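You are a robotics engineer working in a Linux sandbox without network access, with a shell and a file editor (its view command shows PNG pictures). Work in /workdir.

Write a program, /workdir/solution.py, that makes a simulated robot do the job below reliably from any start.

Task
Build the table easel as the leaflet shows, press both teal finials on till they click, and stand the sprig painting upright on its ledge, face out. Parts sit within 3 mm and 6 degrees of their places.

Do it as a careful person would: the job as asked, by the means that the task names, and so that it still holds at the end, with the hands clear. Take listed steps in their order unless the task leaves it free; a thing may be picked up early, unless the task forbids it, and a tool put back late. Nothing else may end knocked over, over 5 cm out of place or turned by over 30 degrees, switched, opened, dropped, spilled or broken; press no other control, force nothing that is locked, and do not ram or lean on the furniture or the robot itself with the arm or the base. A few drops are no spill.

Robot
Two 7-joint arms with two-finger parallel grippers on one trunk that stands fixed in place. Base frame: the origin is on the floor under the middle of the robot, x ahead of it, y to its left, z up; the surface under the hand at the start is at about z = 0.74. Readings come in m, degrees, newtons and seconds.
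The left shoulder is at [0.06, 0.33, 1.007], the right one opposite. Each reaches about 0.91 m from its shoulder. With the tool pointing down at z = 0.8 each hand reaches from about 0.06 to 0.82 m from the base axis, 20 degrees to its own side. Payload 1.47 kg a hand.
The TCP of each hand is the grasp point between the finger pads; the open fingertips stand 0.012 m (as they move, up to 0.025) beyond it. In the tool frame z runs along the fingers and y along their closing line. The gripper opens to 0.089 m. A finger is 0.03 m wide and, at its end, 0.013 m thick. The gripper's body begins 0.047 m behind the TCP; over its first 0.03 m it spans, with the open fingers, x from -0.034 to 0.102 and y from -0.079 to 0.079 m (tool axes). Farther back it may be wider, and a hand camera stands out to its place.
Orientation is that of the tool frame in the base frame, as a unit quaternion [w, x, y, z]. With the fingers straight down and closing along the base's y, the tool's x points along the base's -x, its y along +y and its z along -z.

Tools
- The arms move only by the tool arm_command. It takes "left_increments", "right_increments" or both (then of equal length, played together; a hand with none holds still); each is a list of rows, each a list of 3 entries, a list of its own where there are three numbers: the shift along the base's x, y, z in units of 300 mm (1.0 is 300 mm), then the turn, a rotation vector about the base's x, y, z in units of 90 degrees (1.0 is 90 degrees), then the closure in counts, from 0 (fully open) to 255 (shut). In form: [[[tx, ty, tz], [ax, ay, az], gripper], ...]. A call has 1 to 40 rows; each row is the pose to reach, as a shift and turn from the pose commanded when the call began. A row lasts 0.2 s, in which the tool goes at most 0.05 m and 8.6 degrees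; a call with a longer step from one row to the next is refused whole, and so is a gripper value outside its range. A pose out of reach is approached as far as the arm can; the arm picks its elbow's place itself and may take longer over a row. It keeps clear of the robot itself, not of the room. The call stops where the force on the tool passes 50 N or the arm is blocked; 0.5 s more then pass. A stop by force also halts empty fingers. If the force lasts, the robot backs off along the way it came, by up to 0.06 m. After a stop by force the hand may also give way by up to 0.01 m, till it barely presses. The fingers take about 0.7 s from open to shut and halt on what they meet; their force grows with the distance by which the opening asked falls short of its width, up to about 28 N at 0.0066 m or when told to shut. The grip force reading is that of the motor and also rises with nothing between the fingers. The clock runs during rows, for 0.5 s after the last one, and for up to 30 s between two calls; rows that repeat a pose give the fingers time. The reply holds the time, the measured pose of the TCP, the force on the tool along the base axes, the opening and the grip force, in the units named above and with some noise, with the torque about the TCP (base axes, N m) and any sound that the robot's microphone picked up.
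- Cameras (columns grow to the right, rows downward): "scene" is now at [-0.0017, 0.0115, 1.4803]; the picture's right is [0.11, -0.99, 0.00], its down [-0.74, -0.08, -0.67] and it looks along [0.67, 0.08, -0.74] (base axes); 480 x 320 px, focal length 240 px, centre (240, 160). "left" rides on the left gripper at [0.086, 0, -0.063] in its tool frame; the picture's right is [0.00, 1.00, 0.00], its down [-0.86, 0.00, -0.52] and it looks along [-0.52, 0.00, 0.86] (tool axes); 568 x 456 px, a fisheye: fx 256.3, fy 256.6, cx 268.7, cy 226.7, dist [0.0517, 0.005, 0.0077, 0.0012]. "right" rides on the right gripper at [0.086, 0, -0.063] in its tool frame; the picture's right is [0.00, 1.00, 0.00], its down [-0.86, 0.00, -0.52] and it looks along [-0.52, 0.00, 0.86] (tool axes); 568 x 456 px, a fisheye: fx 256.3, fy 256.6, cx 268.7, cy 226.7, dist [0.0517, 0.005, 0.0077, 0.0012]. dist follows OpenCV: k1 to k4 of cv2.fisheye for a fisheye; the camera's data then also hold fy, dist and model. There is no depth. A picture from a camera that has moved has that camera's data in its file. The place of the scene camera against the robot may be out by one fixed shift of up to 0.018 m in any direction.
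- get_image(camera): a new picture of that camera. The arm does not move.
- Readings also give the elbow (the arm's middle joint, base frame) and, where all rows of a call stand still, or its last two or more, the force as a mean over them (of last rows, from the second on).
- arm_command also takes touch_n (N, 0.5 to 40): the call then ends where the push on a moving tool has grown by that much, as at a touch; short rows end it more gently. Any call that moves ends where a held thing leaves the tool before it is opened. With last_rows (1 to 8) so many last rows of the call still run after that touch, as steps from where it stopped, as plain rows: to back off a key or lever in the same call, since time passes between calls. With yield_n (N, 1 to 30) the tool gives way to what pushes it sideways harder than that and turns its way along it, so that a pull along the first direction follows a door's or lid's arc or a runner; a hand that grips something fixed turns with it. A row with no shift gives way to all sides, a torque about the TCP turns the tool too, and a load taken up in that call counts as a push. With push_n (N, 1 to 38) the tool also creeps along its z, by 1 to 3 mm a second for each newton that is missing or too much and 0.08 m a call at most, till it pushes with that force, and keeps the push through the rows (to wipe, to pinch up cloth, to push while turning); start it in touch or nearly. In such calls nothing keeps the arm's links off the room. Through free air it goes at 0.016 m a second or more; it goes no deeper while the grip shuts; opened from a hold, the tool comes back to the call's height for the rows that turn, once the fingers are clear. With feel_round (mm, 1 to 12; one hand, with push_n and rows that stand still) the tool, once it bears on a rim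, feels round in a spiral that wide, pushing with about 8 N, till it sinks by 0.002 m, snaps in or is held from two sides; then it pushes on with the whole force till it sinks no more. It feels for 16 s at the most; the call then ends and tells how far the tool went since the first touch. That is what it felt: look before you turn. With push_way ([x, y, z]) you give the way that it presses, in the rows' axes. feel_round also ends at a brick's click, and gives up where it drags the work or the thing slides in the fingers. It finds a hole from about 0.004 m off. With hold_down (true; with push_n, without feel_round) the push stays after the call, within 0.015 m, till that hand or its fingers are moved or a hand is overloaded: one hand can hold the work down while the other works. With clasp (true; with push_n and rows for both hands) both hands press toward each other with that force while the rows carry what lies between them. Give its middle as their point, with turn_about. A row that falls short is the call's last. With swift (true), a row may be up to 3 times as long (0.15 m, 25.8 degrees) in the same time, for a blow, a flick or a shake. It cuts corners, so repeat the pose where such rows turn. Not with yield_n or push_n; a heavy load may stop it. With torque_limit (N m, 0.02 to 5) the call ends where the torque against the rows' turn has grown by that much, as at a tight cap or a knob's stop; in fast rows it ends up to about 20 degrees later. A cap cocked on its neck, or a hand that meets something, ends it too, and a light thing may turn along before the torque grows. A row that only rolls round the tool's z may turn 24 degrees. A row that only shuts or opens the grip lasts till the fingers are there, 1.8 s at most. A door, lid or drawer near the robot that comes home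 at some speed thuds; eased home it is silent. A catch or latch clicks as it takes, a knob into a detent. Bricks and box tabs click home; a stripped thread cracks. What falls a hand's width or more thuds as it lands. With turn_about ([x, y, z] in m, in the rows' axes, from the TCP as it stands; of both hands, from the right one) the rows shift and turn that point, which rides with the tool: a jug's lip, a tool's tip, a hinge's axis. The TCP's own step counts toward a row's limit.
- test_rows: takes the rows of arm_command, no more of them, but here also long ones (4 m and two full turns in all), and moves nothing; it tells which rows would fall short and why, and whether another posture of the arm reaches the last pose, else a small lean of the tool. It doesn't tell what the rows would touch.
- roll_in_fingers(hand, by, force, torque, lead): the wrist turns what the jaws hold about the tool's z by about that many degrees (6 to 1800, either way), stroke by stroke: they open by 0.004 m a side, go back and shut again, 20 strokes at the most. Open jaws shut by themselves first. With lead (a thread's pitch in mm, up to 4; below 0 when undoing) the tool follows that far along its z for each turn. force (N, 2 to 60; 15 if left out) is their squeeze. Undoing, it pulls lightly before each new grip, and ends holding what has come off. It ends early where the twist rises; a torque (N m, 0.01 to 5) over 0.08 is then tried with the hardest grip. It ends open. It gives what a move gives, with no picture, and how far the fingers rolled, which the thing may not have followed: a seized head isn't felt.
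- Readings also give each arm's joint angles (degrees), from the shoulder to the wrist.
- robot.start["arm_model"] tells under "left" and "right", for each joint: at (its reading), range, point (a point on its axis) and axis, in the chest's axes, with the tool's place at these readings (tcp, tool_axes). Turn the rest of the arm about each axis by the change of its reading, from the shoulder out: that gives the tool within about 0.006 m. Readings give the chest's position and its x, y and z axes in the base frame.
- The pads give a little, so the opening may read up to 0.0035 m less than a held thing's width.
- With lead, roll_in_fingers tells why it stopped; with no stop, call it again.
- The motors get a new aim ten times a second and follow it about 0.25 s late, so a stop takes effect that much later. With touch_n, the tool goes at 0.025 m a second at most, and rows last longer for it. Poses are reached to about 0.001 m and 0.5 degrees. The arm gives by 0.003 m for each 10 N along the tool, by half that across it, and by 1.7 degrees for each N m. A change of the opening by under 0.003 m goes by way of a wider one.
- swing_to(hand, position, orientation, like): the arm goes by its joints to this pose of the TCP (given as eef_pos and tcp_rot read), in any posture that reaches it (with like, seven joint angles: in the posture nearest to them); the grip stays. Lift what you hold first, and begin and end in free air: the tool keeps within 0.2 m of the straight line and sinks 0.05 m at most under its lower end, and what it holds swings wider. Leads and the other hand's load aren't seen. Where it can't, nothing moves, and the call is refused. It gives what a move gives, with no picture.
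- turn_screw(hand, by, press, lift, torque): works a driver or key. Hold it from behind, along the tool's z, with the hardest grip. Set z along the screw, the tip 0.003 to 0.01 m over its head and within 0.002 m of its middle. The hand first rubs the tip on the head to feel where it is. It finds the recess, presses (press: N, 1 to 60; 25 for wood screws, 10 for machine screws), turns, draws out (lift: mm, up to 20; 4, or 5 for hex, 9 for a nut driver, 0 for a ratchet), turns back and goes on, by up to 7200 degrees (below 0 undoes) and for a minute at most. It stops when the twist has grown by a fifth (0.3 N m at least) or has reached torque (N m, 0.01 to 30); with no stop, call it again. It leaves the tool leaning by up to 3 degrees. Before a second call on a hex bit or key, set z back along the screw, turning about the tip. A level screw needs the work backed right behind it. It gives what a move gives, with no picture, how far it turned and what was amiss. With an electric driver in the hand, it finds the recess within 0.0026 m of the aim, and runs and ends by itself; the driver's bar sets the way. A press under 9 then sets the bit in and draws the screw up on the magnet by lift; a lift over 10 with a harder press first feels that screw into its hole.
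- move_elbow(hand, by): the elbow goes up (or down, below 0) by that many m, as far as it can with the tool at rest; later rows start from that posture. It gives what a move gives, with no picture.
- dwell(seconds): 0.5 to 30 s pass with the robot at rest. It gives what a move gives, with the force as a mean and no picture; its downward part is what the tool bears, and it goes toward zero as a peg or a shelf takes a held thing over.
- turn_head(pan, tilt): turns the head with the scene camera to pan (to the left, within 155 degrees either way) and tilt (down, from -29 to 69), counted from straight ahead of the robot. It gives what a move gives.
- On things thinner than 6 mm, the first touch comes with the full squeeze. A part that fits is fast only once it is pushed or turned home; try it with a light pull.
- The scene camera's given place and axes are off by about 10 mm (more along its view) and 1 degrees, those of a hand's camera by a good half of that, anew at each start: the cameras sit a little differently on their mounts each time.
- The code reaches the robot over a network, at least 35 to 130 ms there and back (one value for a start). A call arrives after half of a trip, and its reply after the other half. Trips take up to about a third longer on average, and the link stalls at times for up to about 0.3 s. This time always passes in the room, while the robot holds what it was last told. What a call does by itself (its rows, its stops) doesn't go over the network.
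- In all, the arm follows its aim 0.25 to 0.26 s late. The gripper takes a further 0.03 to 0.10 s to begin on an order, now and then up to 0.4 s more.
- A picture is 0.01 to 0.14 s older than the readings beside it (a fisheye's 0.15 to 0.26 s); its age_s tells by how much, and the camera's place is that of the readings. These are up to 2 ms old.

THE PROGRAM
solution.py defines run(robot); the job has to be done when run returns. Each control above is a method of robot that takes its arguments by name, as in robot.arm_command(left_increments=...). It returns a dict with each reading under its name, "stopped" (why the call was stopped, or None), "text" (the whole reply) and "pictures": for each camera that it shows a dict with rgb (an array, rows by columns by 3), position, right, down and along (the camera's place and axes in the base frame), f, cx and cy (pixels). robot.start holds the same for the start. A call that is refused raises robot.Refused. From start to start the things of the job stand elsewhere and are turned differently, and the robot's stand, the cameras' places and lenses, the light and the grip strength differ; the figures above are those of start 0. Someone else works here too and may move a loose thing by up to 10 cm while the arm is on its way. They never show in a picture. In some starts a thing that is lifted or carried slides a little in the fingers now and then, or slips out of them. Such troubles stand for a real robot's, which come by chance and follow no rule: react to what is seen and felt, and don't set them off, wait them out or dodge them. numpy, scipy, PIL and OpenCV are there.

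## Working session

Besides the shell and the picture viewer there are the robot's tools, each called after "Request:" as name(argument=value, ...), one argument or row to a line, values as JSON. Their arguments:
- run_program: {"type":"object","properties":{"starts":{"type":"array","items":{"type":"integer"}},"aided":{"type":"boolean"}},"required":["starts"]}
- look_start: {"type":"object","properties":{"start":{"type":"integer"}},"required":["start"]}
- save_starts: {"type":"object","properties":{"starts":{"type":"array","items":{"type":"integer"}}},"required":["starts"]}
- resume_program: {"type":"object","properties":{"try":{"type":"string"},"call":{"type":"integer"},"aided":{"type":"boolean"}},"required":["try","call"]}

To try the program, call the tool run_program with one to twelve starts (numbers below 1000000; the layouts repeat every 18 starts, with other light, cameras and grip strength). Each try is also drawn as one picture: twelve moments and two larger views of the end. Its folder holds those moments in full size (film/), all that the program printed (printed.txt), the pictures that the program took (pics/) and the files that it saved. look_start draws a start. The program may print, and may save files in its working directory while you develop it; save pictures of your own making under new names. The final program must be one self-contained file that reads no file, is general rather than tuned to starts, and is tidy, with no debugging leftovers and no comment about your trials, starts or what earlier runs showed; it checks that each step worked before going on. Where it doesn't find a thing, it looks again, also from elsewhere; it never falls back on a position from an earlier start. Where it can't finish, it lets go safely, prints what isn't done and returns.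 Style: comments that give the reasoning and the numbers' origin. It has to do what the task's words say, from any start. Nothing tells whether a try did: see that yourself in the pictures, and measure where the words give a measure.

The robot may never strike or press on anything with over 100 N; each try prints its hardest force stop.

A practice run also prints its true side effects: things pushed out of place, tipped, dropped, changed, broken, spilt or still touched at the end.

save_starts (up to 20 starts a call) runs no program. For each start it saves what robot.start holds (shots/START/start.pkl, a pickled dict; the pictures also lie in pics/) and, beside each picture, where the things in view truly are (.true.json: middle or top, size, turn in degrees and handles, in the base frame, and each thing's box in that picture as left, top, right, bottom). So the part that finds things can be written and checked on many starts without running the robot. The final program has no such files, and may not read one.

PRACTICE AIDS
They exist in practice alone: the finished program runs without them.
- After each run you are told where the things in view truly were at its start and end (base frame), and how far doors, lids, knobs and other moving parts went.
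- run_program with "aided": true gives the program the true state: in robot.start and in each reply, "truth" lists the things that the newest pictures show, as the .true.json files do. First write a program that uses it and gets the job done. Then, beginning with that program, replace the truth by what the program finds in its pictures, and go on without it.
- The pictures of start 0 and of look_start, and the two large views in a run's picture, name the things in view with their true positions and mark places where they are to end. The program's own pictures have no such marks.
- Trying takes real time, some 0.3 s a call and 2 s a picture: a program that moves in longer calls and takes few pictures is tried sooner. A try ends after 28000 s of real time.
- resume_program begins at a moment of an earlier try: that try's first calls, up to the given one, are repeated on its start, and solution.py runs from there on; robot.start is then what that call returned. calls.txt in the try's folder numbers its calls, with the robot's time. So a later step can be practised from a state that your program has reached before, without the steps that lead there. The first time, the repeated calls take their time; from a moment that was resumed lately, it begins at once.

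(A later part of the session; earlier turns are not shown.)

```bash
cd /workdir && cat src/e_world.py; ls dev runs/052_start123/pics | head -80
```

```text
# ---------------------------------------------------------------- what is where

class Step:
    """A step of the leaflet: a kind of part, its place on the base, and how far (mm) over that it engages."""

    def __init__(self, name, shape, foot, entry):
        self.name, self.shape, self.entry = name, shape, entry * MM
        self.place = self.final = shift(np.array(foot) * MM)
        if shape is PAINTING:
            # It is set down on its front bottom edge, leaning forward so that the hand clears the rail,
            # and then tipped back about its rear bottom edge until it meets the sides' slope.
            self.final = self.place @ shift(5.5 * MM, 0, 0) @ turn(Y, 18.6) @ shift(-6 * MM, 0, 0)
            self.place = self.place @ shift(-5 * MM, 0, 0) @ turn(Y, -6) @ shift(5 * MM, 0, 0)


PAINTING_FOOT = (TOE_PEG[0] + LEDGE_LIP + 7.5, 0, TOE_PEG[2] + LEDGE_FLOOR)   # 1.5 mm clear of the lip
STEPS = [Step("left side", SIDE, (0, SPAN, 0), 12), Step("right side", SIDE, (0, -SPAN, 0), 12),
         Step("ledge", LEDGE, TOE_PEG, 9.5), Step("rail", RAIL, TOP_PEG, 20),
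         Step("left finial", FINIAL, np.add(TOP_PEG, (0, SPAN, RAIL_THICK)), 8),
         Step("right finial", FINIAL, np.add(TOP_PEG, (0, -SPAN, RAIL_THICK)), 8),
         Step("painting", PAINTING, PAINTING_FOOT, 9)]


def resting(shape, rotation):
    """A part turned by rotation, with its middle over the origin and its lowest point at z = 0."""
    T = rotation @ shift(-shape.middle)
    return shift(0, 0, -apply(T, shape.corners)[:, 2].min()) @ T


# The ways in which a part can lie on a level surface, as turns from upright; the odd angles are
# those of the faces of its convex hull.
RESTS = {shape: [resting(shape, turn(axis, angle)) for axis, angle in turns] for shape, turns in {
    BASE: [(Y, 0)],
    SIDE: [(X, 90), (X, -90)],
    LEDGE: [(Y, 0), (Y, -90), (Y, 90), (Y, 155.8)],
    RAIL: [(Y, 0), (Y, 90)],
    FINIAL: [(Y, 0), (Y, 77), (Y, 131), (Y, 180)],
    PAINTING: [(Y, 0), (Y, 90)]}.items()}

# From some rests (by their number) no grasp leads to upright. The part is then turned that way some
# 15 degrees past its tipping point and let go, high enough (mm) for the leaning fingers. A finial is
# laid into its next rest.
TIPPED = {(shape, number): shift(0, 0, height * MM) @ resting(shape, turn(Y, angle))
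          for shape, number, angle, height in [(LEDGE, 1, -45, 3), (LEDGE, 2, 45, 3), (LEDGE, 3, 233, 12),
                                               (RAIL, 1, 47, 8), (FINIAL, 2, 77, 0), (FINIAL, 3, 131, 0)]}

# Turns that leave a part looking and working the same.
SYMMETRIES = {shape: [np.eye(4)] for shape in RESTS}
SYMMETRIES[FINIAL] = [turn(Z, angle) for angle in range(0, 360, 15)]
SYMMETRIES[RAIL] += [about(RAIL.middle, turn(axis, 180)) for axis in (X, Y, Z)]

# Turns that leave the painting's shape the same, and spots all over its sheet, to tell those apart by.
FLIPS = [about((0.5 * MM, 0, 51 * MM), turn(X, roll) @ turn(Z, half))
         for roll in (0, 90, -90, 180) for half in (0, 180)]
SHEET = np.array([(-6, y, 51 + z) for y in range(-42, 43, 6) for z in range(-42, 43, 6)]) * MM

# What redness() gives for each part's colour under any of the lights; it tells the ledge from the rail.
TINTS = {BASE: (0.12, 0.42), SIDE: (0.14, 0.42), LEDGE: (0.32, 0.7), RAIL: (0.06, 0.25),
         FINIAL: (-0.9, -0.1), PAINTING: (0.02, 0.35)}

BEARS = {SIDE: (LEDGE, RAIL), LEDGE: (PAINTING,), RAIL: (FINIAL,), PAINTING: ()}

# How high over the board or the base a finial may come to lie: on them, on a block, on the ledge, on the rail.
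PERCHES = np.array([0, 16, TOE_PEG[2] + LEDGE_FLOOR, TOP_PEG[2] + RAIL_THICK]) * MM

FOUND = 0.52   # a part that is there has a support of 0.6 to 0.9, a chance match less than 0.45


def misfit(shape, T, goal):
    """By how far (m) and how much (degrees) a part is off a goal, whichever of its like ways round it is."""
    degrees = min(angle_between(T, goal @ S) for S in SYMMETRIES[shape])
    if shape is FINIAL:
        degrees = tilt(inverse(goal) @ T)
    return np.linalg.norm(apply(T, shape.middle) - apply(goal, shape.middle)), degrees


def tilts_from_rests(shape, T):
    """By how much a part's pose is tilted against each of its rests."""
    return [min(tilt(T @ S @ inverse(rest)) for S in SYMMETRIES[shape]) for rest in RESTS[shape]]


class Part:
    """A piece of the kit. It has no pose while it is lost or held; once built in, it has a step and a seat."""

    def __init__(self, shape, home=None):
        self.shape, self.name, self.home = shape, shape.name, home   # home: where on the board it is kept
        self.pose = self.last = None
        self.step = self.seat = None   # the seat is its pose on the base
        self.sure = False              # whether it is known which way round it lies
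        self.held = False
        self.failures = collections.Counter()   # troubles for each arm and grasp; misses for each kind of grasp


class World:
    """The board and the parts, as last seen."""

    def __init__(self, board):
        self.base = Part(BASE, shift(-60 * MM, 0, 18 * MM))
        self.board = self.table = board   # the table's frame is where the board lay at first
        self.parts = [self.base, *(Part(SIDE, T) for T in SIDE_BLOCKS), Part(PAINTING, PAINTING_BLOCK),
                      Part(RAIL), Part(LEDGE), Part(FINIAL), Part(FINIAL)]
        self.painting, self.picture = self.parts[3], None   # the picture is its hues as it stood in its block

    def slabs(self):
        return [BOARD_SLAB.moved(self.board), TABLE_SLAB.moved(self.table)]

    def bodies(self, *but):
        return [solid for part in self.parts if part.pose is not None and part not in but
                for solid in part.shape.at(part.pose)]

    def solids(self, *but):
        """All that stands on the table and the board, but the given parts."""
        return BOARD.at(self.board) + self.bodies(*but)

    def ground(self, points):
        """The points, let down onto the table, the board or the base."""
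        points = np.array(points, float)
        points[..., 2] = self.board[2, 3] - 6 * MM
        for T, half in ((self.board, (0.16, 0.39)), (self.base.pose, (0.06, 0.08))):
            if T is not None:
                points[(np.abs(apply(inverse(T), points)[..., :2]) < half).all(-1), 2] = T[2, 3]
        return points

    def perch(self, point):
        """A point, let down onto the ground or, if one is within 6 mm of being under it, a block or a built part."""
        solids = BOARD.at(self.board) + [solid for part in self.built() if part.pose is not None
                                         for solid in part.shape.at(part.pose)]
        tops = [solid.high[2] for solid in solids
                if solid.high[2] < point[2] and solid.gap(np.array([[*point[:2], solid.high[2]]]))[0] < 6 * MM]
        return np.r_[point[:2], max([self.ground(point)[2], *tops])]

    def obstacles(self, *but):
        """All that a moving hand must keep off, also the room in which a lost part may be standing."""
        unknown = [box((-120, 120), (-120, 120), (-300, np.ptp(self.whole(part)[0].corners[:, 2]) / MM + 20))
                   .moved(shift(self.ground(part.last[:3, 3]))) for part in self.lost() if part.last is not None]
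        return self.solids(*but) + self.slabs() + unknown

    def built(self):
        return [part for part in self.parts if part.seat is not None]

    def open_steps(self):
        return [step for step in STEPS if all(part.step is not step for part in self.parts)]

    def lost(self):
        return [part for part in self.parts if part.pose is None and part.seat is None and not part.held]

    def put(self, part, T):
        """Note a pose, or with None that the part is lost; what is built on the base moves with it."""
        if T is None:
            part.last, part.sure = part.last if part.pose is None else part.pose, False
        part.pose = T
        if part is self.base:
            for other in self.built():
                other.pose = None if T is None else T @ other.seat

    def whole(self, part, bare=False):
        """The shape to look for, and what else stands about. Unless bare, the base goes with what is built on it."""
        members = self.built() if part is self.base and not bare else []
        return part.shape.joined([(other.shape, other.seat) for other in members]), self.solids(part, *members)

    def follow_board(self, views, spread):
        """Measure the board anew, within about spread mm of where it was. False if it is not there."""
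        fit = locate(BOARD, self.board, views, self.bodies(), (spread, 0.7 * spread, 0.7, 0.1, 0.1, spread / 14))
        if fit.support > FOUND - 0.1:
            self.board = level(fit.pose[:3, 3], heading(fit.pose))
        return fit.support > FOUND - 0.1

    def follow(self, part, views, screens=(), bare=False):
        """Measure a part anew near where it was. False if it is not there."""
        shape, others = self.whole(part, bare)
        fit = track(shape, part.pose, views, others + list(screens),
                    (0.7, 0.7, 0.3, 0.1, 0.1, 0.5), (6, 6, 0.3, 0.1, 0.1, 5))
        if fit.support < FOUND - 0.07:
            return False
        self.put(part, fit.pose)
        return True

    def adopt(self, part, step, T):
        """Count a part as built in if it is within the task's bounds, less the error of measuring."""
        seat = step.final
        if part.shape is PAINTING:   # it may stand anywhere along the ledge for now
            seat = shift(0, np.clip(apply(inverse(self.base.pose) @ T, PAINTING.middle)[1], -0.02, 0.02), 0) @ seat
        offset, degrees = misfit(part.shape, T, self.base.pose @ seat)
        if offset > 2.5 * MM or degrees > 4.5:
            return False
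        part.step, part.seat, part.pose = step, seat, self.base.pose @ seat
        return True

    def review(self, views, parts, strike=False):
        """Whether the pictures show built parts in their places. With strike, those that are not count as loose."""
        well = True
        for part in sorted(parts, key=lambda part: -STEPS.index(part.step)):
            fit = track(part.shape, part.pose, views, self.solids(part),
                        (0.7, 0.7, 0.7, 0.5, 0.5, 0.7), (3, 3, 4, 3, 3, 3))
            if fit.support > FOUND - 0.1 and self.adopt(part, part.step, fit.pose):
                continue
            well = False
            # What bears others, or has clicked on, cannot be taken up again without taking them along.
            bound = part.shape is FINIAL or any(other.shape in BEARS[part.shape] for other in self.built())
            if strike and fit.count > 40 and (fit.support < 0.3 or fit.support > FOUND and not bound):
                part.step = part.seat = None
                self.put(part, fit.pose if fit.support > FOUND else None)
        return well

    def blocks(self):
        """The poses in which a side stands in one of their blocks."""
        return [self.board @ T @ turn(Z, half) for T in SIDE_BLOCKS for half in (0, 180)]

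    def elbow_room(self, spot, solids):
        """How far a spot on the ground is from tall things and the table's edge; a hand needs 0.13 m at most."""
        brink = apply(inverse(self.table), spot)[0] - TABLE_FRONT * MM
        return min(clearance(spot + np.outer((0.06, 0.1, 0.14, 0.18), Z), solids, 0.13), brink + 0.02)

    def stages(self, part, near, rests):
        """Poses at which a part could be put down for a while, in its block or in a rest; handy ones first."""
        shape, solids = part.shape, self.solids(part)
        if shape is SIDE:
            yield from sorted((T for T in self.blocks() if clearance(apply(T, shape.skin), self.bodies(part)) > 0),
                              key=lambda T: distance(T, near))
        ways = []
        for rest, yaw in itertools.product(rests, range(0, 360, 45)):
            if all(misfit(shape, turn(Z, yaw) @ rest, way)[1] > 20 for way, _ in ways):
                ways.append((turn(Z, yaw) @ rest, []))
        spots = apply(self.board, ground_grid((-0.135, -0.36), (0.14, 0.37), 0.03).reshape(-1, 3))
        middle = apply(near, shape.middle)
        costs = [0.25 * np.linalg.norm(spot - middle) - self.elbow_room(spot, solids) for spot in spots]
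        for spot in spots[np.argsort(costs)]:
            for way, offered in ways:
                if all(np.linalg.norm(spot - old) > 0.08 for old in offered):
                    skin = apply(shift(spot) @ way, shape.skin)
                    if np.ptp(self.ground(skin)[:, 2]) < MM and clearance(skin, solids) >= 0.025:
                        offered.append(spot)
                        yield shift(spot) @ way

    def escapes(self, part):
        """Level pushes (way, length) that nothing stands against, those that bring a part most into the open first."""
        skin, solids, options = apply(part.pose, part.shape.skin), self.solids(part), []
        touching = min(clearance(skin, solids), 0) - 1.5 * MM
        bounds = np.maximum((0.13, 0.36), np.abs(apply(inverse(self.board), skin.mean(0))[:2]) + 3 * MM)
        for way in (self.base.pose[:3, :3] @ turn(Z, yaw)[:3, 0] for yaw in range(0, 360, 30)):
            ends = []
            for length in np.arange(0.01, 0.125, 0.01):
                middle = apply(inverse(self.board), skin.mean(0) + way * length)
                if clearance(skin + way * length, solids) < touching:
                    break
                if length > 0.025 and np.all(np.abs(middle[:2]) < bounds):
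                    shadow = self.ground(skin + way * length) * (1, 1, 0) + (self.board[2, 3] + 6 * MM) * Z
                    room = np.min([solid.gap(shadow) for solid in solids], axis=0)
                    ends.append((np.minimum(room, 0.035).mean() + 0.3 * min(room.min(), 0.03) - 0.03 * length
                                 + 0.2 * self.elbow_room(shadow.mean(0), solids), way, length))
            options += sorted(ends, key=lambda end: -end[0])[::4]
        return [option[1:] for option in sorted(options, key=lambda option: -option[0])]

    def slides(self, can_push):
        """Courses of pushes that take the flat painting to the table's front edge, short and roomy ones first.

        Each is given as its first push (way, length, and the normal of the edge that is pushed) and the pose at
        its end. A pad that is flush with an edge keeps its hold when it pushes up to 27 degrees aslant.
        """
        step, T, solids = 0.01, self.painting.pose, self.solids(self.painting)
        middle, ahead = self.ground(apply(T, PAINTING.middle)), unit(T[:3, 1] * (1, 1, 0))
        axes, flat = np.array([ahead, np.cross(Z, ahead)]), level(middle, heading(T @ turn(Z, 90))) @ RESTS[PAINTING][1]
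        column = np.vstack([apply(shift(0, 0, z) @ flat, PAINTING.skin) for z in (0.002, 0.03)])
        ridden = [solid for solid in solids if solid.gap(column).min() < -4 * MM]   # it can slide on over these
        others = [solid for solid in solids if solid not in ridden]
        touching = min(clearance(column, others), 4 * MM) - 1.5 * MM
        brink = apply(self.table, (TABLE_FRONT * MM, 0, -6 * MM))   # there it slopes from the board down to the table
        ramp = about(brink, turn(self.table[:3, 1], -7)) @ shift(0, 0, brink[2] - middle[2])

        @functools.cache
        def survey(*cell):
            offset = step * np.array(cell) @ axes
            x, y, _ = apply(inverse(self.table), middle + offset)
            inside = x - TABLE_FRONT * MM   # at 13 to 23 mm a finger fits under it, and it is still safe from falling
            room = clearance(column + offset, others, 0.015)
            barred = room < touching or not 0.013 < inside < 0.33 or abs(y) > 0.4
            effort = np.inf if barred else 1 + 400 * (0.015 - room)
            return effort, clearance(column + offset, ridden) < 0, inside < 0.023

        queue, costs = [(0, (0, 0), None)], {}
        while queue:
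            cost, origin, first = heapq.heappop(queue)
            if cost > costs.get(origin, np.inf):
                continue
            if survey(*origin)[2] and np.hypot(*origin) > 6 * survey(0, 0)[2]:   # not where it has just failed
                yield (unit(first[0] @ axes), step * np.hypot(*first[0]) * first[1], first[2] @ axes,
                       ramp @ shift(step * np.array(origin) @ axes) @ flat)
                continue
            for (i, j), slant in itertools.product(((1, 0), (-1, 0), (0, 1), (0, -1)), (0, 1, -1)):
                way = (2 * i - slant * j, 2 * j + slant * i) if slant else (i, j)
                fingers = middle + (step * np.array(origin) - 0.072 / (1 + abs(slant)) * np.array(way)) @ axes
                if not (clearance(fingers + np.outer((0.01, 0.04), Z), others) > 0.018 if first
                        else can_push(unit(way @ axes), 0.02, (i, j) @ axes)):
                    continue
                total, cell, riding = cost + 15 + 10 * abs(slant), origin, survey(*origin)[1]
                for count in itertools.count(1):
                    cell, rode = (cell[0] + way[0], cell[1] + way[1]), riding
                    effort, riding, _ = survey(*cell)
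                    total += effort * (1 + 1.5 * abs(slant))
                    if total == np.inf or riding and not rode:
                        break
                    if total < costs.get(cell, np.inf):
                        costs[cell] = total
                        heapq.heappush(queue, (total, cell, first or (way, count, (i, j))))

    def watch(self, view, *but):
        """Give up for lost the loose parts that a picture should show well and doesn't: someone moved them."""
        for part in self.parts[1:]:
            loose = part.pose is not None and part.seat is None
            if loose and part not in but and distance(view.pose, part.pose) < 0.33:
                fit = locate(part.shape, part.pose, [view], self.solids(part), (0.7, 0.7, 0.3, 0.2, 0.2, 0.5))
                whole = len(part.shape.outline(apply(inverse(part.pose), view.eye))[0])
                if fit.count > 0.7 * whole and fit.support < 0.35:
                    self.put(part, None)

    def judge(self, part, guess, views, propped=False):
        """Fit a part near a guess; the support is marked down for a wrong colour or a place that is taken."""
        shape, others = self.whole(part)
        spread = (7, 7, 8, 12, 12, 6) if propped else (4, 4, 1, 0.3, 0.3, 15 if part.shape is FINIAL else 3)
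        fit = locate(shape, guess, views, others, spread)
        low, high = TINTS[part.shape]
        tint = redness(part.shape, fit.pose, views, others)
        fit.support -= 3 * max(low - tint, tint - high, 0) + 0.05 * propped   # a freer fit finds more by chance
        sunk = np.min([solid.gap(apply(fit.pose, part.shape.skin)) for solid in others + self.slabs()], axis=0)
        fit.support -= 0.04 * np.clip(-sunk.min() / MM - 3.5, 0, 3)   # more than that is no error of measuring
        if (sunk < -3 * MM).mean() > 0.15 or fit.count < 30:
            fit.support = 0
        return fit

    def settled(self, shape, T):
        """The pose made exactly level and set on the ground, if it is within measuring error of that."""
        for rest in RESTS[shape]:
            up = (T @ inverse(rest))[:3, 2]
            if shape is FINIAL:   # round: only the slope of its axis counts, and its y is taken level
                axis = T[:3, 2]
                if abs(tilt(T) - tilt(rest)) > 9:
                    continue
                flat = level(apply(T, shape.middle), np.degrees(np.arctan2(axis[1], axis[0])))
            elif up[2] > np.cos(np.radians(2.5)):
                flat = level(apply(T, shape.middle), heading(T @ inverse(rest)))
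            else:
                continue
            for flat[:3, 3] in (self.ground(flat[:3, 3]), self.perch(flat[:3, 3])):
                if abs(apply(flat @ rest, shape.middle)[2] - apply(T, shape.middle)[2]) < 2.5 * MM:
                    return flat @ rest
        return T

    def variants(self, shape, T):
        """The other ways in which a part could lie at the same place, lengthwise as in T."""
        spot = (self.perch if shape is FINIAL else self.ground)(apply(T, shape.middle))
        if shape is FINIAL:
            upright, *aslant, head_down = RESTS[FINIAL]
            ways = [upright, head_down] + [turn(Z, yaw) @ rest for rest in aslant for yaw in range(0, 360, 45)]
            return [shift(spot) @ way for way in ways]
        if shape in (LEDGE, RAIL):
            yaw = np.degrees(np.arctan2(-T[0, 1], T[1, 1]))
            return [level(spot, yaw + half) @ rest for rest in RESTS[shape] for half in (0, 180)[:1 + (shape is LEDGE)]]
        return []

    def confirm(self, part, guess, views):
        """Settle from close pictures just how a loose part lies. From afar a lip or a finial's foot hardly shows."""
        shape = part.shape
        propped = shape is not FINIAL and tilt(guess) > 1 and self.settled(shape, guess) is guess
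        best = self.judge(part, guess, views, propped)
        others = [(T, False) for T in self.variants(shape, best.pose)]
        if propped and shape in (LEDGE, RAIL):
            others += [(best.pose @ about(shape.middle, turn(Y, roll) @ turn(Z, half)), True)
                       for roll in (0, 90, 180, 270) for half in (0, 180)]
        for T, aslant in others:
            if aslant != propped or np.any(np.array(misfit(shape, T, best.pose)) > (4 * MM, 25)):
                fit = self.judge(part, T, views, aslant)
                best = fit if fit.support > best.support + 0.01 else best
        part.sure = best.support > FOUND
        if part.sure:
            T = self.settled(shape, best.pose)
            self.put(part, self.oriented(T, views) if shape is PAINTING else T)
        return part.sure

    def hues(self, T, views):
        """From yellow to purple, the hue at each spot of the painting's sheet; nan where no picture shows it."""
        spots, total, weights = apply(T, SHEET), 0, 0
        for view in views:
            squarely = np.maximum(unit(spots - view.eye) @ T[:3, 0] - 0.2, 0)
            weight = view.sees(spots, self.solids(self.painting)) * squarely
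            _, green, blue = view.sample(view.smooth, view.project(spots)[None])[0].T + 10
            total, weights = total + weight * np.log(green / blue), weights + weight
        return total / np.where(weights > 0, weights, np.nan)

    def oriented(self, T, views):
        """The painting's pose, turned as its picture shows. If only its back shows, it has likely fallen forward."""
        def likeness(T):
            pairs = np.array([self.hues(T, views), self.picture])
            pairs = pairs[:, ~np.isnan(pairs).any(0)]
            if pairs.shape[1] < len(SHEET) / 3:
                return 0.5 + 0.05 * (T[2, 2] - T[0, 2])
            (seen, shared), (_, known) = np.cov(pairs)
            return shared / np.sqrt(known * max(seen, 0.1 * known))   # plain wood is like nothing

        return max((T @ flip for flip in FLIPS), key=likeness)

    def guesses(self, part, sweep):
        """Likely poses of a part anywhere in a sweep, the likeliest first."""
        if part.home is not None:
            yield self.board @ part.home
        if part.last is not None:   # it may have dropped straight into its place
            yield from (self.base.pose @ step.final for step in self.open_steps() if step.shape is part.shape)
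        if part.shape is FINIAL:
            spots = [spot for spot in sweep.teal_spots(PERCHES) if spot[2] - self.perch(spot)[2] < 0.022][:4]
            yield from itertools.chain(*zip(*(self.variants(FINIAL, shift(spot - FINIAL.middle)) for spot in spots)))
            return
        for rest in RESTS[part.shape]:
            for T in sweep.by_edges(part.shape, rest, 4):
                turned = about(apply(T, part.shape.middle), turn(Z, 180)) @ T
                if part is self.base:   # either way round it looks the same: the easel is to face the robot
                    yield min(T, turned, key=lambda T: angle_between(T, self.board))
                else:                   # from above, it hardly shows on which side the ledge's lip is
                    yield from (T, turned)[:1 + (part.shape is LEDGE)]

    def tumbles(self, part, views):
        """Likely poses of a part that has fallen onto an edge or against something."""
        known = np.vstack([apply(self.board, BOARD.points)]
                          + [apply(other.pose, other.shape.points) for other in self.parts if other.pose is not None])
        taken = self.solids() + self.slabs()
        return poses_on_lines(part.shape, lines_in_space(views, known, taken)[:8], views, taken, 6)

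    def search(self, parts, views, middle=None):
        """Look for lost parts in the pictures, all over the table or round a point."""
        centre, half = (self.board[:2, 3] - (0.05, 0), (0.26, 0.56)) if middle is None else (middle[:2], 0.2)
        sweep = Sweep(views, self.ground(ground_grid(centre - half, centre + half, Sweep.STEP)))
        for part in parts:
            fits, taken = [Fit(None)], self.solids(part)
            for T in self.guesses(part, sweep):
                if clearance(apply(T, [part.shape.middle]), taken) > -2 * MM:
                    fits.append(self.judge(part, T, views))
                # A finial fits fairly whichever way up, and one picture alone tells no height.
                if fits[-1].support > FOUND + (0.25 if part.shape is FINIAL else 0.08) and fits[-1].count > 60:
                    break
            else:
                aslant = [shift(0, 0, 6 * MM) @ fit.pose for fit in sorted(fits[1:], key=lambda fit: -fit.support)[:3]]
                aslant += [] if part.shape in (BASE, FINIAL) else self.tumbles(part, views)
                fits += [self.judge(part, T, views, propped=True) for T in aslant]
            best = max(fits, key=lambda fit: fit.support)
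            if best.support > FOUND:
                self.put(part, self.settled(part.shape, best.pose))
                untouched = part.home is not None and part.last is None
                part.sure = untouched and distance(part.pose, self.board @ part.home) < 5 * MM

dev:
ba.py
build.sh
calib.py
cam.py
data.py
dbg.py
dry.py
ed.py
grid.py
kin.py
lib0.py
lib1.py
mont.py
mounts.pkl
norm.py
pics.py
show.sh
summ.py
t1.py
t10.py
t11.py
t12.py
t13.py
t14.py
t15.py
t16.py
t17.py
t2.py
t3.py
t4.py
t5.py
t6.py
t7.py
t8.py
t9.py
t_cal.py
z_collect.py
z_debug.py
z_h.py
z_inj.py
z_nat.py
z_res.py
z_t1.py
z_t2.py
z_t3.py
z_x.py

runs/052_start123/pics:
000_left.json
000_left.png
000_right.json
000_right.png
000_scene.json
000_scene.png
009_scene.json
009_scene.png
011_left.json
011_left.png
014_left.json
014_left.png
017_left.json
017_left.png
019_left.json
019_left.png
022_left.json
022_left.png
024_left.json
024_left.png
027_left.json
027_left.png
031_right.json
031_right.png
034_right.json
034_right.png
038_right.json
038_right.png
040_right.json
040_right.png
043_right.json
```

```bash
cd /workdir && cat src/g_job.py
```

```text
# ---------------------------------------------------------------- the job

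TABLE_HEIGHT = 0.74   # as the task gives it; the board is 6 mm thick
# Poses for an overview, for the left hand: x and y from the board's middle, then turns about z, x and y.
# The mount can only be told from views that are turned and tilted against each other.
OVERVIEW = [(-0.06, 0.33, 0, 0, -22), (-0.07, 0.26, 80, 0, 0), (-0.13, 0.3, -80, 15, 0), (-0.14, 0.14, -140, 0, -5),
            (-0.08, 0.04, -70, 0, -20), (-0.07, 0.06, 0, -20, 0), (-0.1, 0.2, 20, 25, 10)]
HOVER = 0.022   # a part is carried to this far over where it engages: it may have slid down in the fingers on the way
# Where to aim (mm along and across the pads, turn) if a part does not go in: as measured, twice, then round
# about, in steps as wide as the play of a tab in its slot. The camera sees least how far along the pads it is.
NUDGES = [(0, 0, 0), (0, 0, 0), (-1.2, 0, 0), (1.2, 0, 0), (0, 1, 0), (0, -1, 0), (-2.4, 0, 0), (2.4, 0, 0),
          (0, 2, 0), (0, -2, 0), (0, 0, 1.5), (0, 0, -1.5), (-3.6, 0, 0), (3.6, 0, 0)]


class Moved(Trouble):
    """A part was not where it had been seen; nothing has been touched."""
    patience = 6


class Cramped(Trouble):
    """A part could not be taken where it lay and was pushed aside, which may have moved others too."""
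    patience = 14


class Missing(Trouble):
    """A search of the whole table has not found a part."""
    patience = 1


class Load:
    """The part that a hand holds, with its pose in the tool frame."""

    def __init__(self, part, hold):
        self.part, self.arm, self.width, self.mishaps = part, hold.arm, hold.grasp.width, 0
        # While it is raised, a scooped edge slides some way down the sloping finger.
        self.pose = shift(0, 0, 0.014 * bool(hold.lead_in[1:])) @ inverse(hold.grasp.pose)
        self.anchor = self.pose   # its pose as grasped, or after the last clear slide

    @property
    def place(self):
        return self.arm.tool @ self.pose

    @property
    def grasp(self):
        return Grasp(inverse(self.pose), self.width, 0)

    def height(self, goal):
        return (apply(self.place, self.part.shape.middle) - apply(goal, self.part.shape.middle))[2]

    def is_held(self):
        return abs(self.arm.opening - self.width + MM) < max(3.5 * MM, 0.15 * self.width)   # the pads give a little


class Job:
    def __init__(self, robot):
        self.robot, self.readings = robot, dict(robot.start)
        self.arms = [Arm(robot, self.readings, name) for name in ("left", "right")]
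        self.world = self.load = None
        self.attempt = None        # the part, arm and grasp of the move that is under way
        self.busy = self.arms[0]   # the arm that was used last; the other one is at rest

    # ------------------------------------------------------------ getting about and looking

    def unfold(self, arm):
        """From the start pose to the rest pose, high over everything, with the wrist unwound."""
        up = arm.aim.copy()
        up[0, 3], up[2, 3] = min(up[0, 3], 0.4), arm.rest[2, 3]
        roll = np.degrees(arm.joints[6]) * np.sign(arm.chain.forward(arm.joints)[2][6, 2])
        arm.travel(up, up @ turn(Z, roll / 2), up @ turn(Z, roll), arm.rest)
        arm.swing(arm.rest)

    def way_to(self, arm, goal):
        points, load = hand_at(arm.opening).skin, self.load
        if load:
            points = np.vstack([points, apply(load.pose, load.part.shape.skin)])
        poses = route(self.world, arm.chain, arm.aim, goal, points, load and load.part)
        if not poses:
            raise NoWay(f"the {arm.name} arm has no clear way")
        return poses

    def park(self, arm):
        if distance(arm.aim, arm.rest) > 0.01:
            try:
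                arm.travel(*self.way_to(arm, arm.rest))
            except Trouble:   # feel the way up and toward the shoulder, high enough for the arm to swing
                inward = unit((arm.chain.shoulder - arm.aim[:3, 3]) * (1, 1, 0))
                raised = shift(0, 0, 0.04) @ arm.aim
                arm.move(raised, shift(0.08 * inward + (arm.rest - raised)[2, 3] * Z) @ raised, step=5 * MM, touch_n=8)
                if arm.tool[2, 3] < arm.rest[2, 3] - 0.07:
                    raise
                arm.swing(arm.rest)
        if arm.twist() > 17 or arm.strained:
            arm.swing(arm.rest)

    def go(self, arm, goal):
        # The robot lets the elbow drift; ways are planned for the plain posture, so that is taken again in time.
        if arm is not self.busy or not self.load and (arm.twist() > 50 or arm.strained):
            self.park(self.busy)
            self.busy = arm
        try:
            poses = self.way_to(arm, goal)
        except NoWay:
            if self.load:
                raise
            self.park(arm)
            poses = self.way_to(arm, goal)
        arm.travel(*poses, step=0.03 if self.load else 0.045)

    def approach(self, hold):
        """Bring a hand before a hold, on the way no wider open than the plan had it."""
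        arm = hold.arm
        if arm.opening > hold.opening:
            arm.grip(hold.opening)
        self.go(arm, hold.outside)
        if arm.twist() > 50:   # the arm has wound itself up on the way: come again from its rest
            self.go(arm, hold.outside)
        arm.grip(hold.opening)

    def find_board(self):
        ground = ground_grid((0.15, -0.75), (1.0, 0.75), Sweep.STEP) + (TABLE_HEIGHT + 6 * MM) * Z
        for pan, down in ((4, 52), (-10, 46), (18, 46), (4, 62)):
            self.robot.turn_head(pan=pan, tilt=down)
            self.robot.dwell(seconds=0.5)
            board = Sweep([View(self.robot.get_image(camera="scene")["pictures"]["scene"])], ground).board()
            if board is not None:
                return board
        raise Trouble("the blue board is nowhere to be seen")

    def overview(self, arm, offset=(0, 0)):
        """Pictures of an arm's half of the table, from over the tallest part."""
        views, s = [], arm.sign
        for x, y, yaw, roll, pitch in OVERVIEW:
            place = self.world.board @ shift(x + offset[0], s * (y + offset[1]), 0.255)
            T = arm.chain.within_reach(place @ turn(X, s * roll) @ turn(Y, pitch) @ turn(Z, s * yaw) @ FINGERS_DOWN)
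            if T is not None:
                self.go(arm, T)
                arm.grip(FULL_OPENING)
                views.append(arm.look())
        return views

    def survey(self):
        """Calibrate both hand cameras, then measure the board and find the parts."""
        for arm in self.arms:
            self.unfold(arm)
        world = self.world = World(self.find_board())
        own = {arm: [] for arm in self.arms}
        for arm in self.arms:
            for offset in ((0, 0), (-0.04, -0.05)):
                own[arm] += self.overview(arm, offset)
                arm.mount, quality = calibrate(own[arm], world.board[2, 3])
                if quality > 0.45:
                    break
        views = sum(own.values(), [])
        if not world.follow_board(views, 28):
            raise Trouble("the hand cameras do not find the board")
        fixed = BOARD.at(world.board)
        kept = [(part.shape, locate(part.shape, world.board @ part.home, views, fixed, (2, 2, 0.5, 0.1, 0.1, 1)))
                for part in world.parts if part.home is not None]
        for arm in self.arms:
            arm.mount = recalibrate(own[arm], [(shape, fit.pose) for shape, fit in kept if fit.support > 0.4], fixed)
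        world.follow_board(views, 2)
        world.table = world.board
        world.search(world.parts, views)
        world.picture = world.hues(world.board @ PAINTING_BLOCK, views)

    def views_of(self, point, count):
        """Close pictures of a place from several sides, with the open hand as low as is safe."""
        arm = min(self.arms, key=lambda arm: np.linalg.norm(point - arm.chain.shoulder) - 0.12 * (arm is self.busy))
        solids, skin, views = self.world.obstacles(), hand_at(FULL_OPENING).skin, []
        x, y, _ = point - arm.chain.shoulder
        for yaw in np.degrees(np.arctan2(y, x)) + arm.sign * np.array([125, -125, 0, 65, -65]):
            # A thing 40 mm to the camera's far side of the TCP is amid the picture and clear of the fingers.
            poses = (arm.chain.within_reach(level(point + height * Z, yaw) @ shift(0.04, 0, 0) @ FINGERS_DOWN)
                     for height in np.arange(0.1, 0.31, 0.025))
            T = next((T for T in poses if T is not None and clearance(apply(T, skin), solids, 0.04) >= 0.03), None)
            if T is not None and len(views) < count:
                self.go(arm, T)
                arm.grip(FULL_OPENING)
                views.append(arm.look())
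        return views

    def find(self, part):
        """Make sure where and how a loose part lies: at its place, near it, or anywhere on the table."""
        world = self.world
        for offset in (None, (0, 0), (-0.06, 0.06)):
            if offset is not None:
                views = [view for arm in sorted(self.arms, key=lambda arm: arm is not self.busy)
                         for view in self.overview(arm, offset)]
                world.search(world.lost(), views)
            for _ in range(3):
                known = part.last if part.pose is None else part.pose
                if known is None:
                    break
                middle = apply(known, part.shape.middle)
                views = self.views_of(world.ground(middle), 3 if part.pose is None or part.shape is PAINTING else 2)
                if part.pose is not None and world.confirm(part, part.pose, views):
                    return
                world.put(part, None)
                world.search([part], views, middle)
                if part.pose is None:
                    break
        part.last = None
        raise Missing(f"the {part.name} cannot be found")

    # ------------------------------------------------------------ picking

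    def sight(self, part, hold):
        """Look at the part under the hand and fit the grasp to where it is now."""
        before = part.pose
        view = hold.arm.look()
        if not (self.world.follow(part, [view]) if part.sure else self.world.confirm(part, before, [view])):
            self.world.put(part, None)
            raise Moved(f"the {part.name} is gone")
        self.world.watch(view, part)
        if np.any(np.array(misfit(part.shape, part.pose, before)) > (5 * MM, 15 if part.shape is FINIAL else 5)):
            if part.shape is FINIAL:   # it takes pictures from several sides to tell how it lies
                self.world.put(part, None)
            raise Moved(f"the {part.name} does not lie as it was seen before")
        now = min((part.pose @ S for S in SYMMETRIES[part.shape]), key=lambda T: angle_between(T, before))
        hold.part_pose = now @ inverse(before) @ hold.part_pose

    def grasp(self, part, hold):
        arm, self.attempt = hold.arm, (part, hold.arm, hold.grasp)
        self.approach(hold)
        self.sight(part, hold)
        arm.travel(hold.outside, step=0.02)
        try:
            arm.creep(hold.entry)
            self.sight(part, hold)
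            arm.settle(hold.entry, 0.9 * MM)
            self.world.put(part, None)
            if hold.lead_in[1:]:
                arm.travel(*(T @ hold.tool for T in hold.lead_in[1:]), step=5 * MM)
            arm.grip(0)
            load = Load(part, hold)
            if not load.is_held():
                arm.grip(hold.opening)
                part.failures[hold.grasp.kind] += 1
                raise Trouble(f"the fingers missed the {part.name}")
        except Trouble:
            arm.travel(*(T @ hold.tool for T in hold.lead_in[-2::-1]), hold.outside, step=0.015)
            raise
        self.load, part.held, arm.heard = load, True, ""

    def pick(self, part, hold):
        self.grasp(part, hold)
        hold.arm.creep(shift(0, 0, LIFT) @ hold.arm.aim)

    # ------------------------------------------------------------ placing

    def measure(self, on_base):
        """See how the part sits in the fingers and, in the same picture, where the easel is."""
        load, world = self.load, self.world
        view, shape = load.arm.look(), load.part.shape
        if not load.is_held():
            raise Slip("the part slipped out")
        # The pads fix it across their faces; along them it may have slid or swung.
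        twist = 6 if load.width > 0.035 else 0.7   # on the side's tapered flanks the pads fix less
        near, far = (0.7, 0.4, 0.7, 0.5, 0.7, 0.5), (6, 0.5, 9, twist, 10, twist)
        frame = view.tool
        if shape is PAINTING:   # edge-on, a swing can hardly be told from a slide; it hangs plumb, so take the slide
            far = (1.5, 0.5, 9, 0.7, 0.7, 0.7)
            frame = frame @ turn(Y, np.degrees(np.arctan2(-frame[2, 0], -frame[2, 2])))
        # All pictures of a held part err alike: weighed against the last fit, their error would add up.
        fit = track(shape, view.tool @ load.anchor, [view], world.solids(), near, far, frame)
        if fit.support < FOUND - 0.1:
            raise Trouble(f"the {shape.name} cannot be made out in the fingers")
        seen = inverse(view.tool) @ fit.pose
        if distance(seen, load.anchor) > 3 * MM or angle_between(seen, load.anchor) > 2.5:
            load.anchor = seen
        load.pose = load.anchor if shape is PAINTING else seen   # edge-on, less would be the fit's own error
        if on_base and not world.follow(world.base, [view], shape.at(fit.pose)):
            raise Trouble("the easel is not where it was")

    def align(self, goal, gap, on_base):
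        """Hold the part at a gap over its goal, until a new picture asks for hardly any change."""
        load = self.load
        for _ in range(4):
            target = shift(0, 0, gap) @ goal() @ inverse(load.pose)
            load.arm.creep(target)
            self.measure(on_base)
            if np.all(np.array(misfit(load.part.shape, target @ load.pose, shift(0, 0, gap) @ goal())) < (2 * MM, 2)):
                return

    def bring(self, hover, on_base):
        """Carry the part to its hover, by a way on which it could be taken up again if it fell."""
        load, arm, base = self.load, self.load.arm, self.world.base.pose
        if on_base and load.part.shape is LEDGE:
            for entry, *lane in low_lanes(self.world, arm, hover, load.pose):
                with contextlib.suppress(NoWay):
                    self.go(arm, entry)
                    return arm.travel(*lane, step=0.02)
        if on_base and load.part.shape is FINIAL:   # it comes from outside: between the sides no finger would reach it
            outward = apply(inverse(base) @ hover, load.pose[:3, 3])[1] * base[:3, 1]
            beside = arm.chain.within_reach(shift(1.5 * outward) @ hover)
            self.go(arm, hover if beside is None else beside)
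        self.go(arm, hover)

    def lower(self, give, entry, on_base):
        """Carry the part over its place and let it down by touch until it is in. Returns its hold there."""
< truncated lines 302-332 >
...tep):
        """Push a finial home, harder each time, until it clicks."""
        load, arm, home = self.load, self.load.arm, self.world.base.pose @ step.final
        for force in (8, 14, 20):
            if "snap" not in arm.heard:
                arm.feel(shift(0, 0, -10 * MM) @ arm.aim, force, step=MM)
        # After a touch the arm backs off a little and draws the side up by the finial: set it down again.
        arm.travel(shift(0, 0, -np.clip(load.height(home), 0, 0.01)) @ arm.aim, step=2 * MM)
        if "snap" not in arm.heard:   # then it was on already, or it stands beside its peg
            self.measure(on_base=True)
            if misfit(FINIAL, load.place, self.world.base.pose @ step.final)[0] > 3 * MM:
                raise Trouble("the finial does not click")

    def tip_back(self):
        """Let the upright painting go and ease its top back between the loose fingers.

        The rail is in the way of leaning it in the grip. It passes its tipping point at 7 degrees and then
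        lies on the rear pad, which goes back as far as the rail allows.
        """
        load, base = self.load, self.world.base.pose
        arm, play = load.arm, 3 * MM
        top = apply(load.place, (0, 0, PAINTING.corners[:, 2].max()))
        load.part.last, load.part.held, self.load = load.place, False, None
        arm.grip(load.width + 2 * play)
        tips = apply(arm.aim, hand_at(load.width + 2 * play).corners)[:, 2].min()
        raised = shift(0, 0, top[2] - 7 * MM - tips) @ arm.aim
        pad = apply(inverse(base) @ arm.tool, (0, 0, tip_reach(load.width)))[0] + load.width / 2 + play
        room = RAIL.corners[:, 0].min() + TOP_PEG[0] * MM - 13 * MM - 3 * MM - pad
        arm.travel(raised, step=0.005)
        arm.feel(shift(base[:3, 0] * room) @ raised, 5)
        arm.travel(shift(0, 0, 0.012) @ arm.aim, step=0.002)

    def release(self, opening, back):
        """Open and back off along the fingers. Until it is seen again, the part counts as lost."""
        arm = self.busy
        if self.load:
            self.load.part.last, self.load.part.held, self.load = self.load.place, False, None
            arm.grip(opening)
        arm.travel(arm.aim @ shift(0, 0, -back), step=0.012)

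    def set_down(self, give=None):
        """Put the held part down at a free place. One that is let go past its tipping point stays lost."""
        world, load, shape = self.world, self.load, self.load.part.shape
        if give is None:
            holds = (Spot(world, load.part, T, strict=False).best(load.arm, load.grasp)
                     for T in itertools.islice(world.stages(load.part, load.place, RESTS[shape]), 150))
            give = next((hold for hold in holds if hold.cost < np.inf), None)
            if give is None:
                return self.let_go()
        in_block = shape is SIDE and any(distance(give.part_pose, T) < MM for T in world.blocks())
        give = self.lower(give, STEPS[0].entry if in_block else 0, on_base=False)
        loose = load.width + 4 * MM
        load.arm.grip(loose)   # it rights itself between the fingers; the lower one of a rolled hand would tip it
        self.release(loose if abs(give.tool[2, 1]) > 0.3 else give.opening, give.back)
        if in_block or min(tilts_from_rests(shape, give.part_pose)) < 5:
            world.put(load.part, give.part_pose)

    def let_go(self):
        """The last resort: lower the load as it hangs, over a free place if there is a way, till it touches."""
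        world, load, arm = self.world, self.load, self.load.arm
        place = load.place   # it may hang lower than is known: lift the hand, and reckon as if the part had stayed
        arm.move(shift(0, 0, 0.035) @ arm.aim, step=5 * MM, touch_n=6)
        load.pose = inverse(arm.tool) @ place
        points = np.vstack([apply(load.place, load.part.shape.skin), apply(arm.aim, hand_at(arm.opening).skin)])
        foot = np.r_[apply(load.place, load.part.shape.middle)[:2], points[:, 2].min()]
        spots = apply(world.board, ground_grid((-0.09, -0.3), (0.1, 0.31), 0.03).reshape(-1, 3))
        free = [spot for spot in spots if arm.chain.natural(shift(spot - foot) @ arm.aim, strict=False) is not None]
        with contextlib.suppress(Trouble, ValueError):
            spot = max(free, key=lambda spot: clearance(points + spot - foot, world.solids(), 0.05)
                       - 0.03 * np.linalg.norm(spot - foot))
            self.go(arm, shift(spot - foot + 0.03 * Z) @ arm.aim)
        arm.move(shift(0, 0, -0.25) @ arm.aim, step=4 * MM, touch_n=3)
        self.release(arm.opening + 0.012, 0.05)

    def push(self, hold, way, length):
        """Push a part along with shut fingers, no harder than the loose base and board stand."""
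        arm = hold.arm
        self.approach(hold)
        if not arm.feel(hold.tool, 5, step=5 * MM):
            arm.settle(hold.tool, 0.6 * MM)
            arm.feel(shift(way * (SHOVE_GAP + length)) @ arm.aim, 6, step=2 * MM if length < 0.02 else 4 * MM)
        clear = shift(-way * 4 * MM) @ arm.aim
        arm.travel(clear, clear @ shift(0, 0, -hold.back), step=0.01)

    def dislodge(self, part):
        """Push a part that no grasp fits into the open, or the flat painting on toward where it can be scooped up."""
        world, spot, skin = self.world, Spot(self.world, part, part.pose), apply(part.pose, part.shape.skin)

        def pusher(way, length, facing, aside=0):
            point = contact(skin, way, facing) + aside * np.cross(Z, facing)
            hold = shove(self.arms, spot, point, way, length, facing, SHOVE_LEANS)
            return hold and route(world, hold.arm.chain, hold.arm.rest, hold.outside, hand_at(0).skin) and hold

        def pushes():
            options = list(itertools.product(self.arms, MAKESHIFTS[PAINTING]))
            for way, length, facing, end in world.slides(pusher) if lies_flat(part) else ():
                if Scoop(world, part, end).usable(options, 1):
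                    yield from ((way, min(length, most), facing) for most in (0.2, 0.1, 0.05, 0.02))
            for asides in ([0], [0.01, -0.01]):   # close to a wall, the rim of the pads has to do
                yield from ((way, length, way, aside) for way, length in world.escapes(part) for aside in asides)

        for way, length, *how in pushes():
            hold = pusher(way, length, *how)
            if hold:
                self.push(hold, way, length)
                world.put(part, shift(way * length) @ part.pose)
                world.put(part, None)
                raise Cramped(f"the {part.name} had to be pushed")
        raise Trouble(f"the {part.name} cannot be taken where it lies")

    def centre(self, part):
        """Nothing guides the painting along the ledge: ease it to the middle, by its edge and low, lest it tip."""
        offset = apply(part.seat, PAINTING.middle)[1]
        way = -np.sign(offset) * self.world.base.pose[:3, 1]
        edge = apply(part.pose, (0, np.sign(offset) * 51 * MM, 25 * MM))
        leans = [(20, 0), (30, 0), (40, 0)]
        hold = shove(self.arms, Spot(self.world, part, part.pose), edge, way, abs(offset), way, leans, overlap=0.025)
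        if hold is None:
            raise Trouble("there is no room to push the painting to the middle")
        self.push(hold, way, abs(offset) + 2 * MM)   # the fingertips' rounding and the arm's give take up that much
        self.world.adopt(part, part.step, self.world.base.pose @ part.step.final)

    # ------------------------------------------------------------ the steps

    def plan(self, part, options, start, end):
        """The best holds for taking a part from one spot to another for which there are also ways, or None."""
        for _ in range(6):
            holds = transfer(options, start, end)
            if holds is None or passable(self.world, part, *holds, end.rise):
                return holds
        return None

    def regrasp(self, part, end):
        """Lay a part down in between, where and how it can be taken for its place, or at least is nearer to that."""
        world, shape = self.world, part.shape
        start = (Scoop if lies_flat(part) else Spot)(world, part, part.pose)
        firm = list(itertools.product(self.arms, GRASPS[shape]))
        every = firm + list(itertools.product(self.arms, MAKESHIFTS[shape]))
        usable, number = start.usable(every), np.argmin(tilts_from_rests(shape, part.pose))
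        tipped = TIPPED.get((shape, number))

        def stages(*rests):
            poses = itertools.islice(world.stages(part, part.pose, rests), 80) if usable else []
            return [Spot(world, part, T) for T in poses]

        def ready(stage):
            return tipped is not None or transfer(firm, stage, end)

        goals = stages(RESTS[shape][0] if tipped is None else tipped)
        halts = stages(*[RESTS[shape][0] @ flip for flip in FLIPS] if shape is PAINTING else [RESTS[shape][number]])
        best_goals = functools.cache(lambda: list(itertools.islice(filter(ready, goals), 8)))
        for options, leads_on in ((goals, ready), (halts * (tipped is None), ready),
                                  (halts, lambda stage: any(transfer(every, stage, goal) for goal in best_goals())),
                                  (halts * lies_flat(part), lambda stage: True)):
            for stage in options:
                holds = transfer(usable, start, stage) and leads_on(stage) and self.plan(part, usable, start, stage)
                if holds:
                    self.pick(part, holds[0])
                    return self.set_down(holds[1])
        self.dislodge(part)

    def do(self, step):
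        """Do a step, or bring its part nearer to where that can be done."""
        world = self.world
        goal = world.base.pose @ step.place
        part = min((part for part in world.parts if part.shape is step.shape and part.step is None),
                   key=lambda part: np.inf if part.pose is None else distance(part.pose, goal))
        if part.pose is None or part.shape is PAINTING and not part.sure:
            self.find(part)
        if part.shape is not FINIAL and world.adopt(part, step, part.pose):
            return
        end = Spot(world, part, goal, step.entry + HOVER)
        firm = list(itertools.product(self.arms, GRASPS[part.shape]))
        if not end.usable(firm, 1):
            raise Trouble(f"no hand has room to put the {part.name} in")
        holds = self.plan(part, firm, Spot(world, part, part.pose), end)
        if holds is None:
            return self.regrasp(part, end)
        take, give = holds
        if part.shape is FINIAL and np.all(np.array(misfit(FINIAL, part.pose, goal)) < (6 * MM, 10)):
            self.grasp(part, take)   # it is on its peg and may be fast: press, don't lift
        else:
            self.pick(part, take)
            give = self.lower(give, step.entry, on_base=True)
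        if step.shape is FINIAL:
            self.press(step)
        elif step.shape is PAINTING:
            self.tip_back()
        self.release(give.opening, give.back)
        world.adopt(part, step, world.base.pose @ step.final)
        views = [take.arm.look()]
        if not (world.follow(world.base, views) and world.review(views, [part])):
            self.audit()

    def audit(self):
        """Look the easel over from all sides; what is not in its place counts as open again."""
        world, base = self.world, self.world.base
        views = []
        for _ in range(2):
            if base.pose is None:
                self.find(base)
            views = self.views_of(apply(base.pose, (0, 0, 0.05)), 3)
            if world.follow(base, views) or world.follow(base, views, bare=True):   # parts may have come off
                world.review(views, world.built(), strike=True)
                return views
            world.put(base, None)
        raise Trouble("the easel cannot be made out")

    def empty_hand(self):
        """Get rid of the load after a trouble: by plan at first, and more plainly each time that this fails."""
        load, arm = self.load, self.load.arm
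        load.mishaps += 1
        if arm.opening < 3 * MM or "snap" in arm.heard or load.mishaps > 2:
            self.release(arm.opening + 0.012, 0.0 if arm.opening < 3 * MM else 0.04)
        elif load.is_held() and load.mishaps == 1:
            self.measure(on_base=False)
            self.set_down()
        else:
            self.let_go()

    def recover(self):
        """Whatever went wrong, get the hand empty and see where everything is, before anything else is moved."""
        if self.load:
            self.empty_hand()
        self.world.follow_board(self.audit(), 10)   # it lies loose on the table
        for part in self.world.lost():
            if part.last is not None:
                with contextlib.suppress(Missing):   # it is looked for again when its step comes
                    self.find(part)

    def build(self):
        world, troubles = self.world, []
        shaken, checked, pushes = world.base.pose is None, False, 0
        for _ in range(150):
            try:
                if shaken:
                    self.recover()
                    shaken = False
                elif world.open_steps():
                    checked = False
                    self.do(world.open_steps()[0])
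                elif not checked:
                    self.audit()
                    checked = True
                elif abs(apply(world.painting.seat, PAINTING.middle)[1]) > 1.8 * MM and pushes < 4:
                    checked, pushes = False, pushes + 1
                    self.centre(world.painting)
                else:
                    return
            except Exception as trouble:   # also a fit that an odd picture makes fail: a new look may mend that
                troubles.append((len(world.built()), str(trouble)))
                if troubles.count(troubles[-1]) > getattr(trouble, "patience", 2):
                    raise
                print(f"Trying again: {trouble}.")
                if not isinstance(trouble, Moved):
                    shaken = True
                    if self.attempt:
                        self.attempt[0].failures[self.attempt[1:]] += 1
            self.attempt = None

    def finish(self):
        """Leave the hands empty and clear of the work."""
        while self.load:
                self.empty_hand()
            self.park(self.busy)


def run(robot):
    job = Job(robot)
    try:
        job.survey()
        job.build()
    except Exception as trouble:
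        print(f"Stopped: {trouble}.")
    if job.world:
        job.finish()
    missing = [step.name for step in (job.world.open_steps() if job.world else STEPS)]
    print("Not done: " + ", ".join(missing) + "." if missing else "The easel is built and the painting stands on it.")
```

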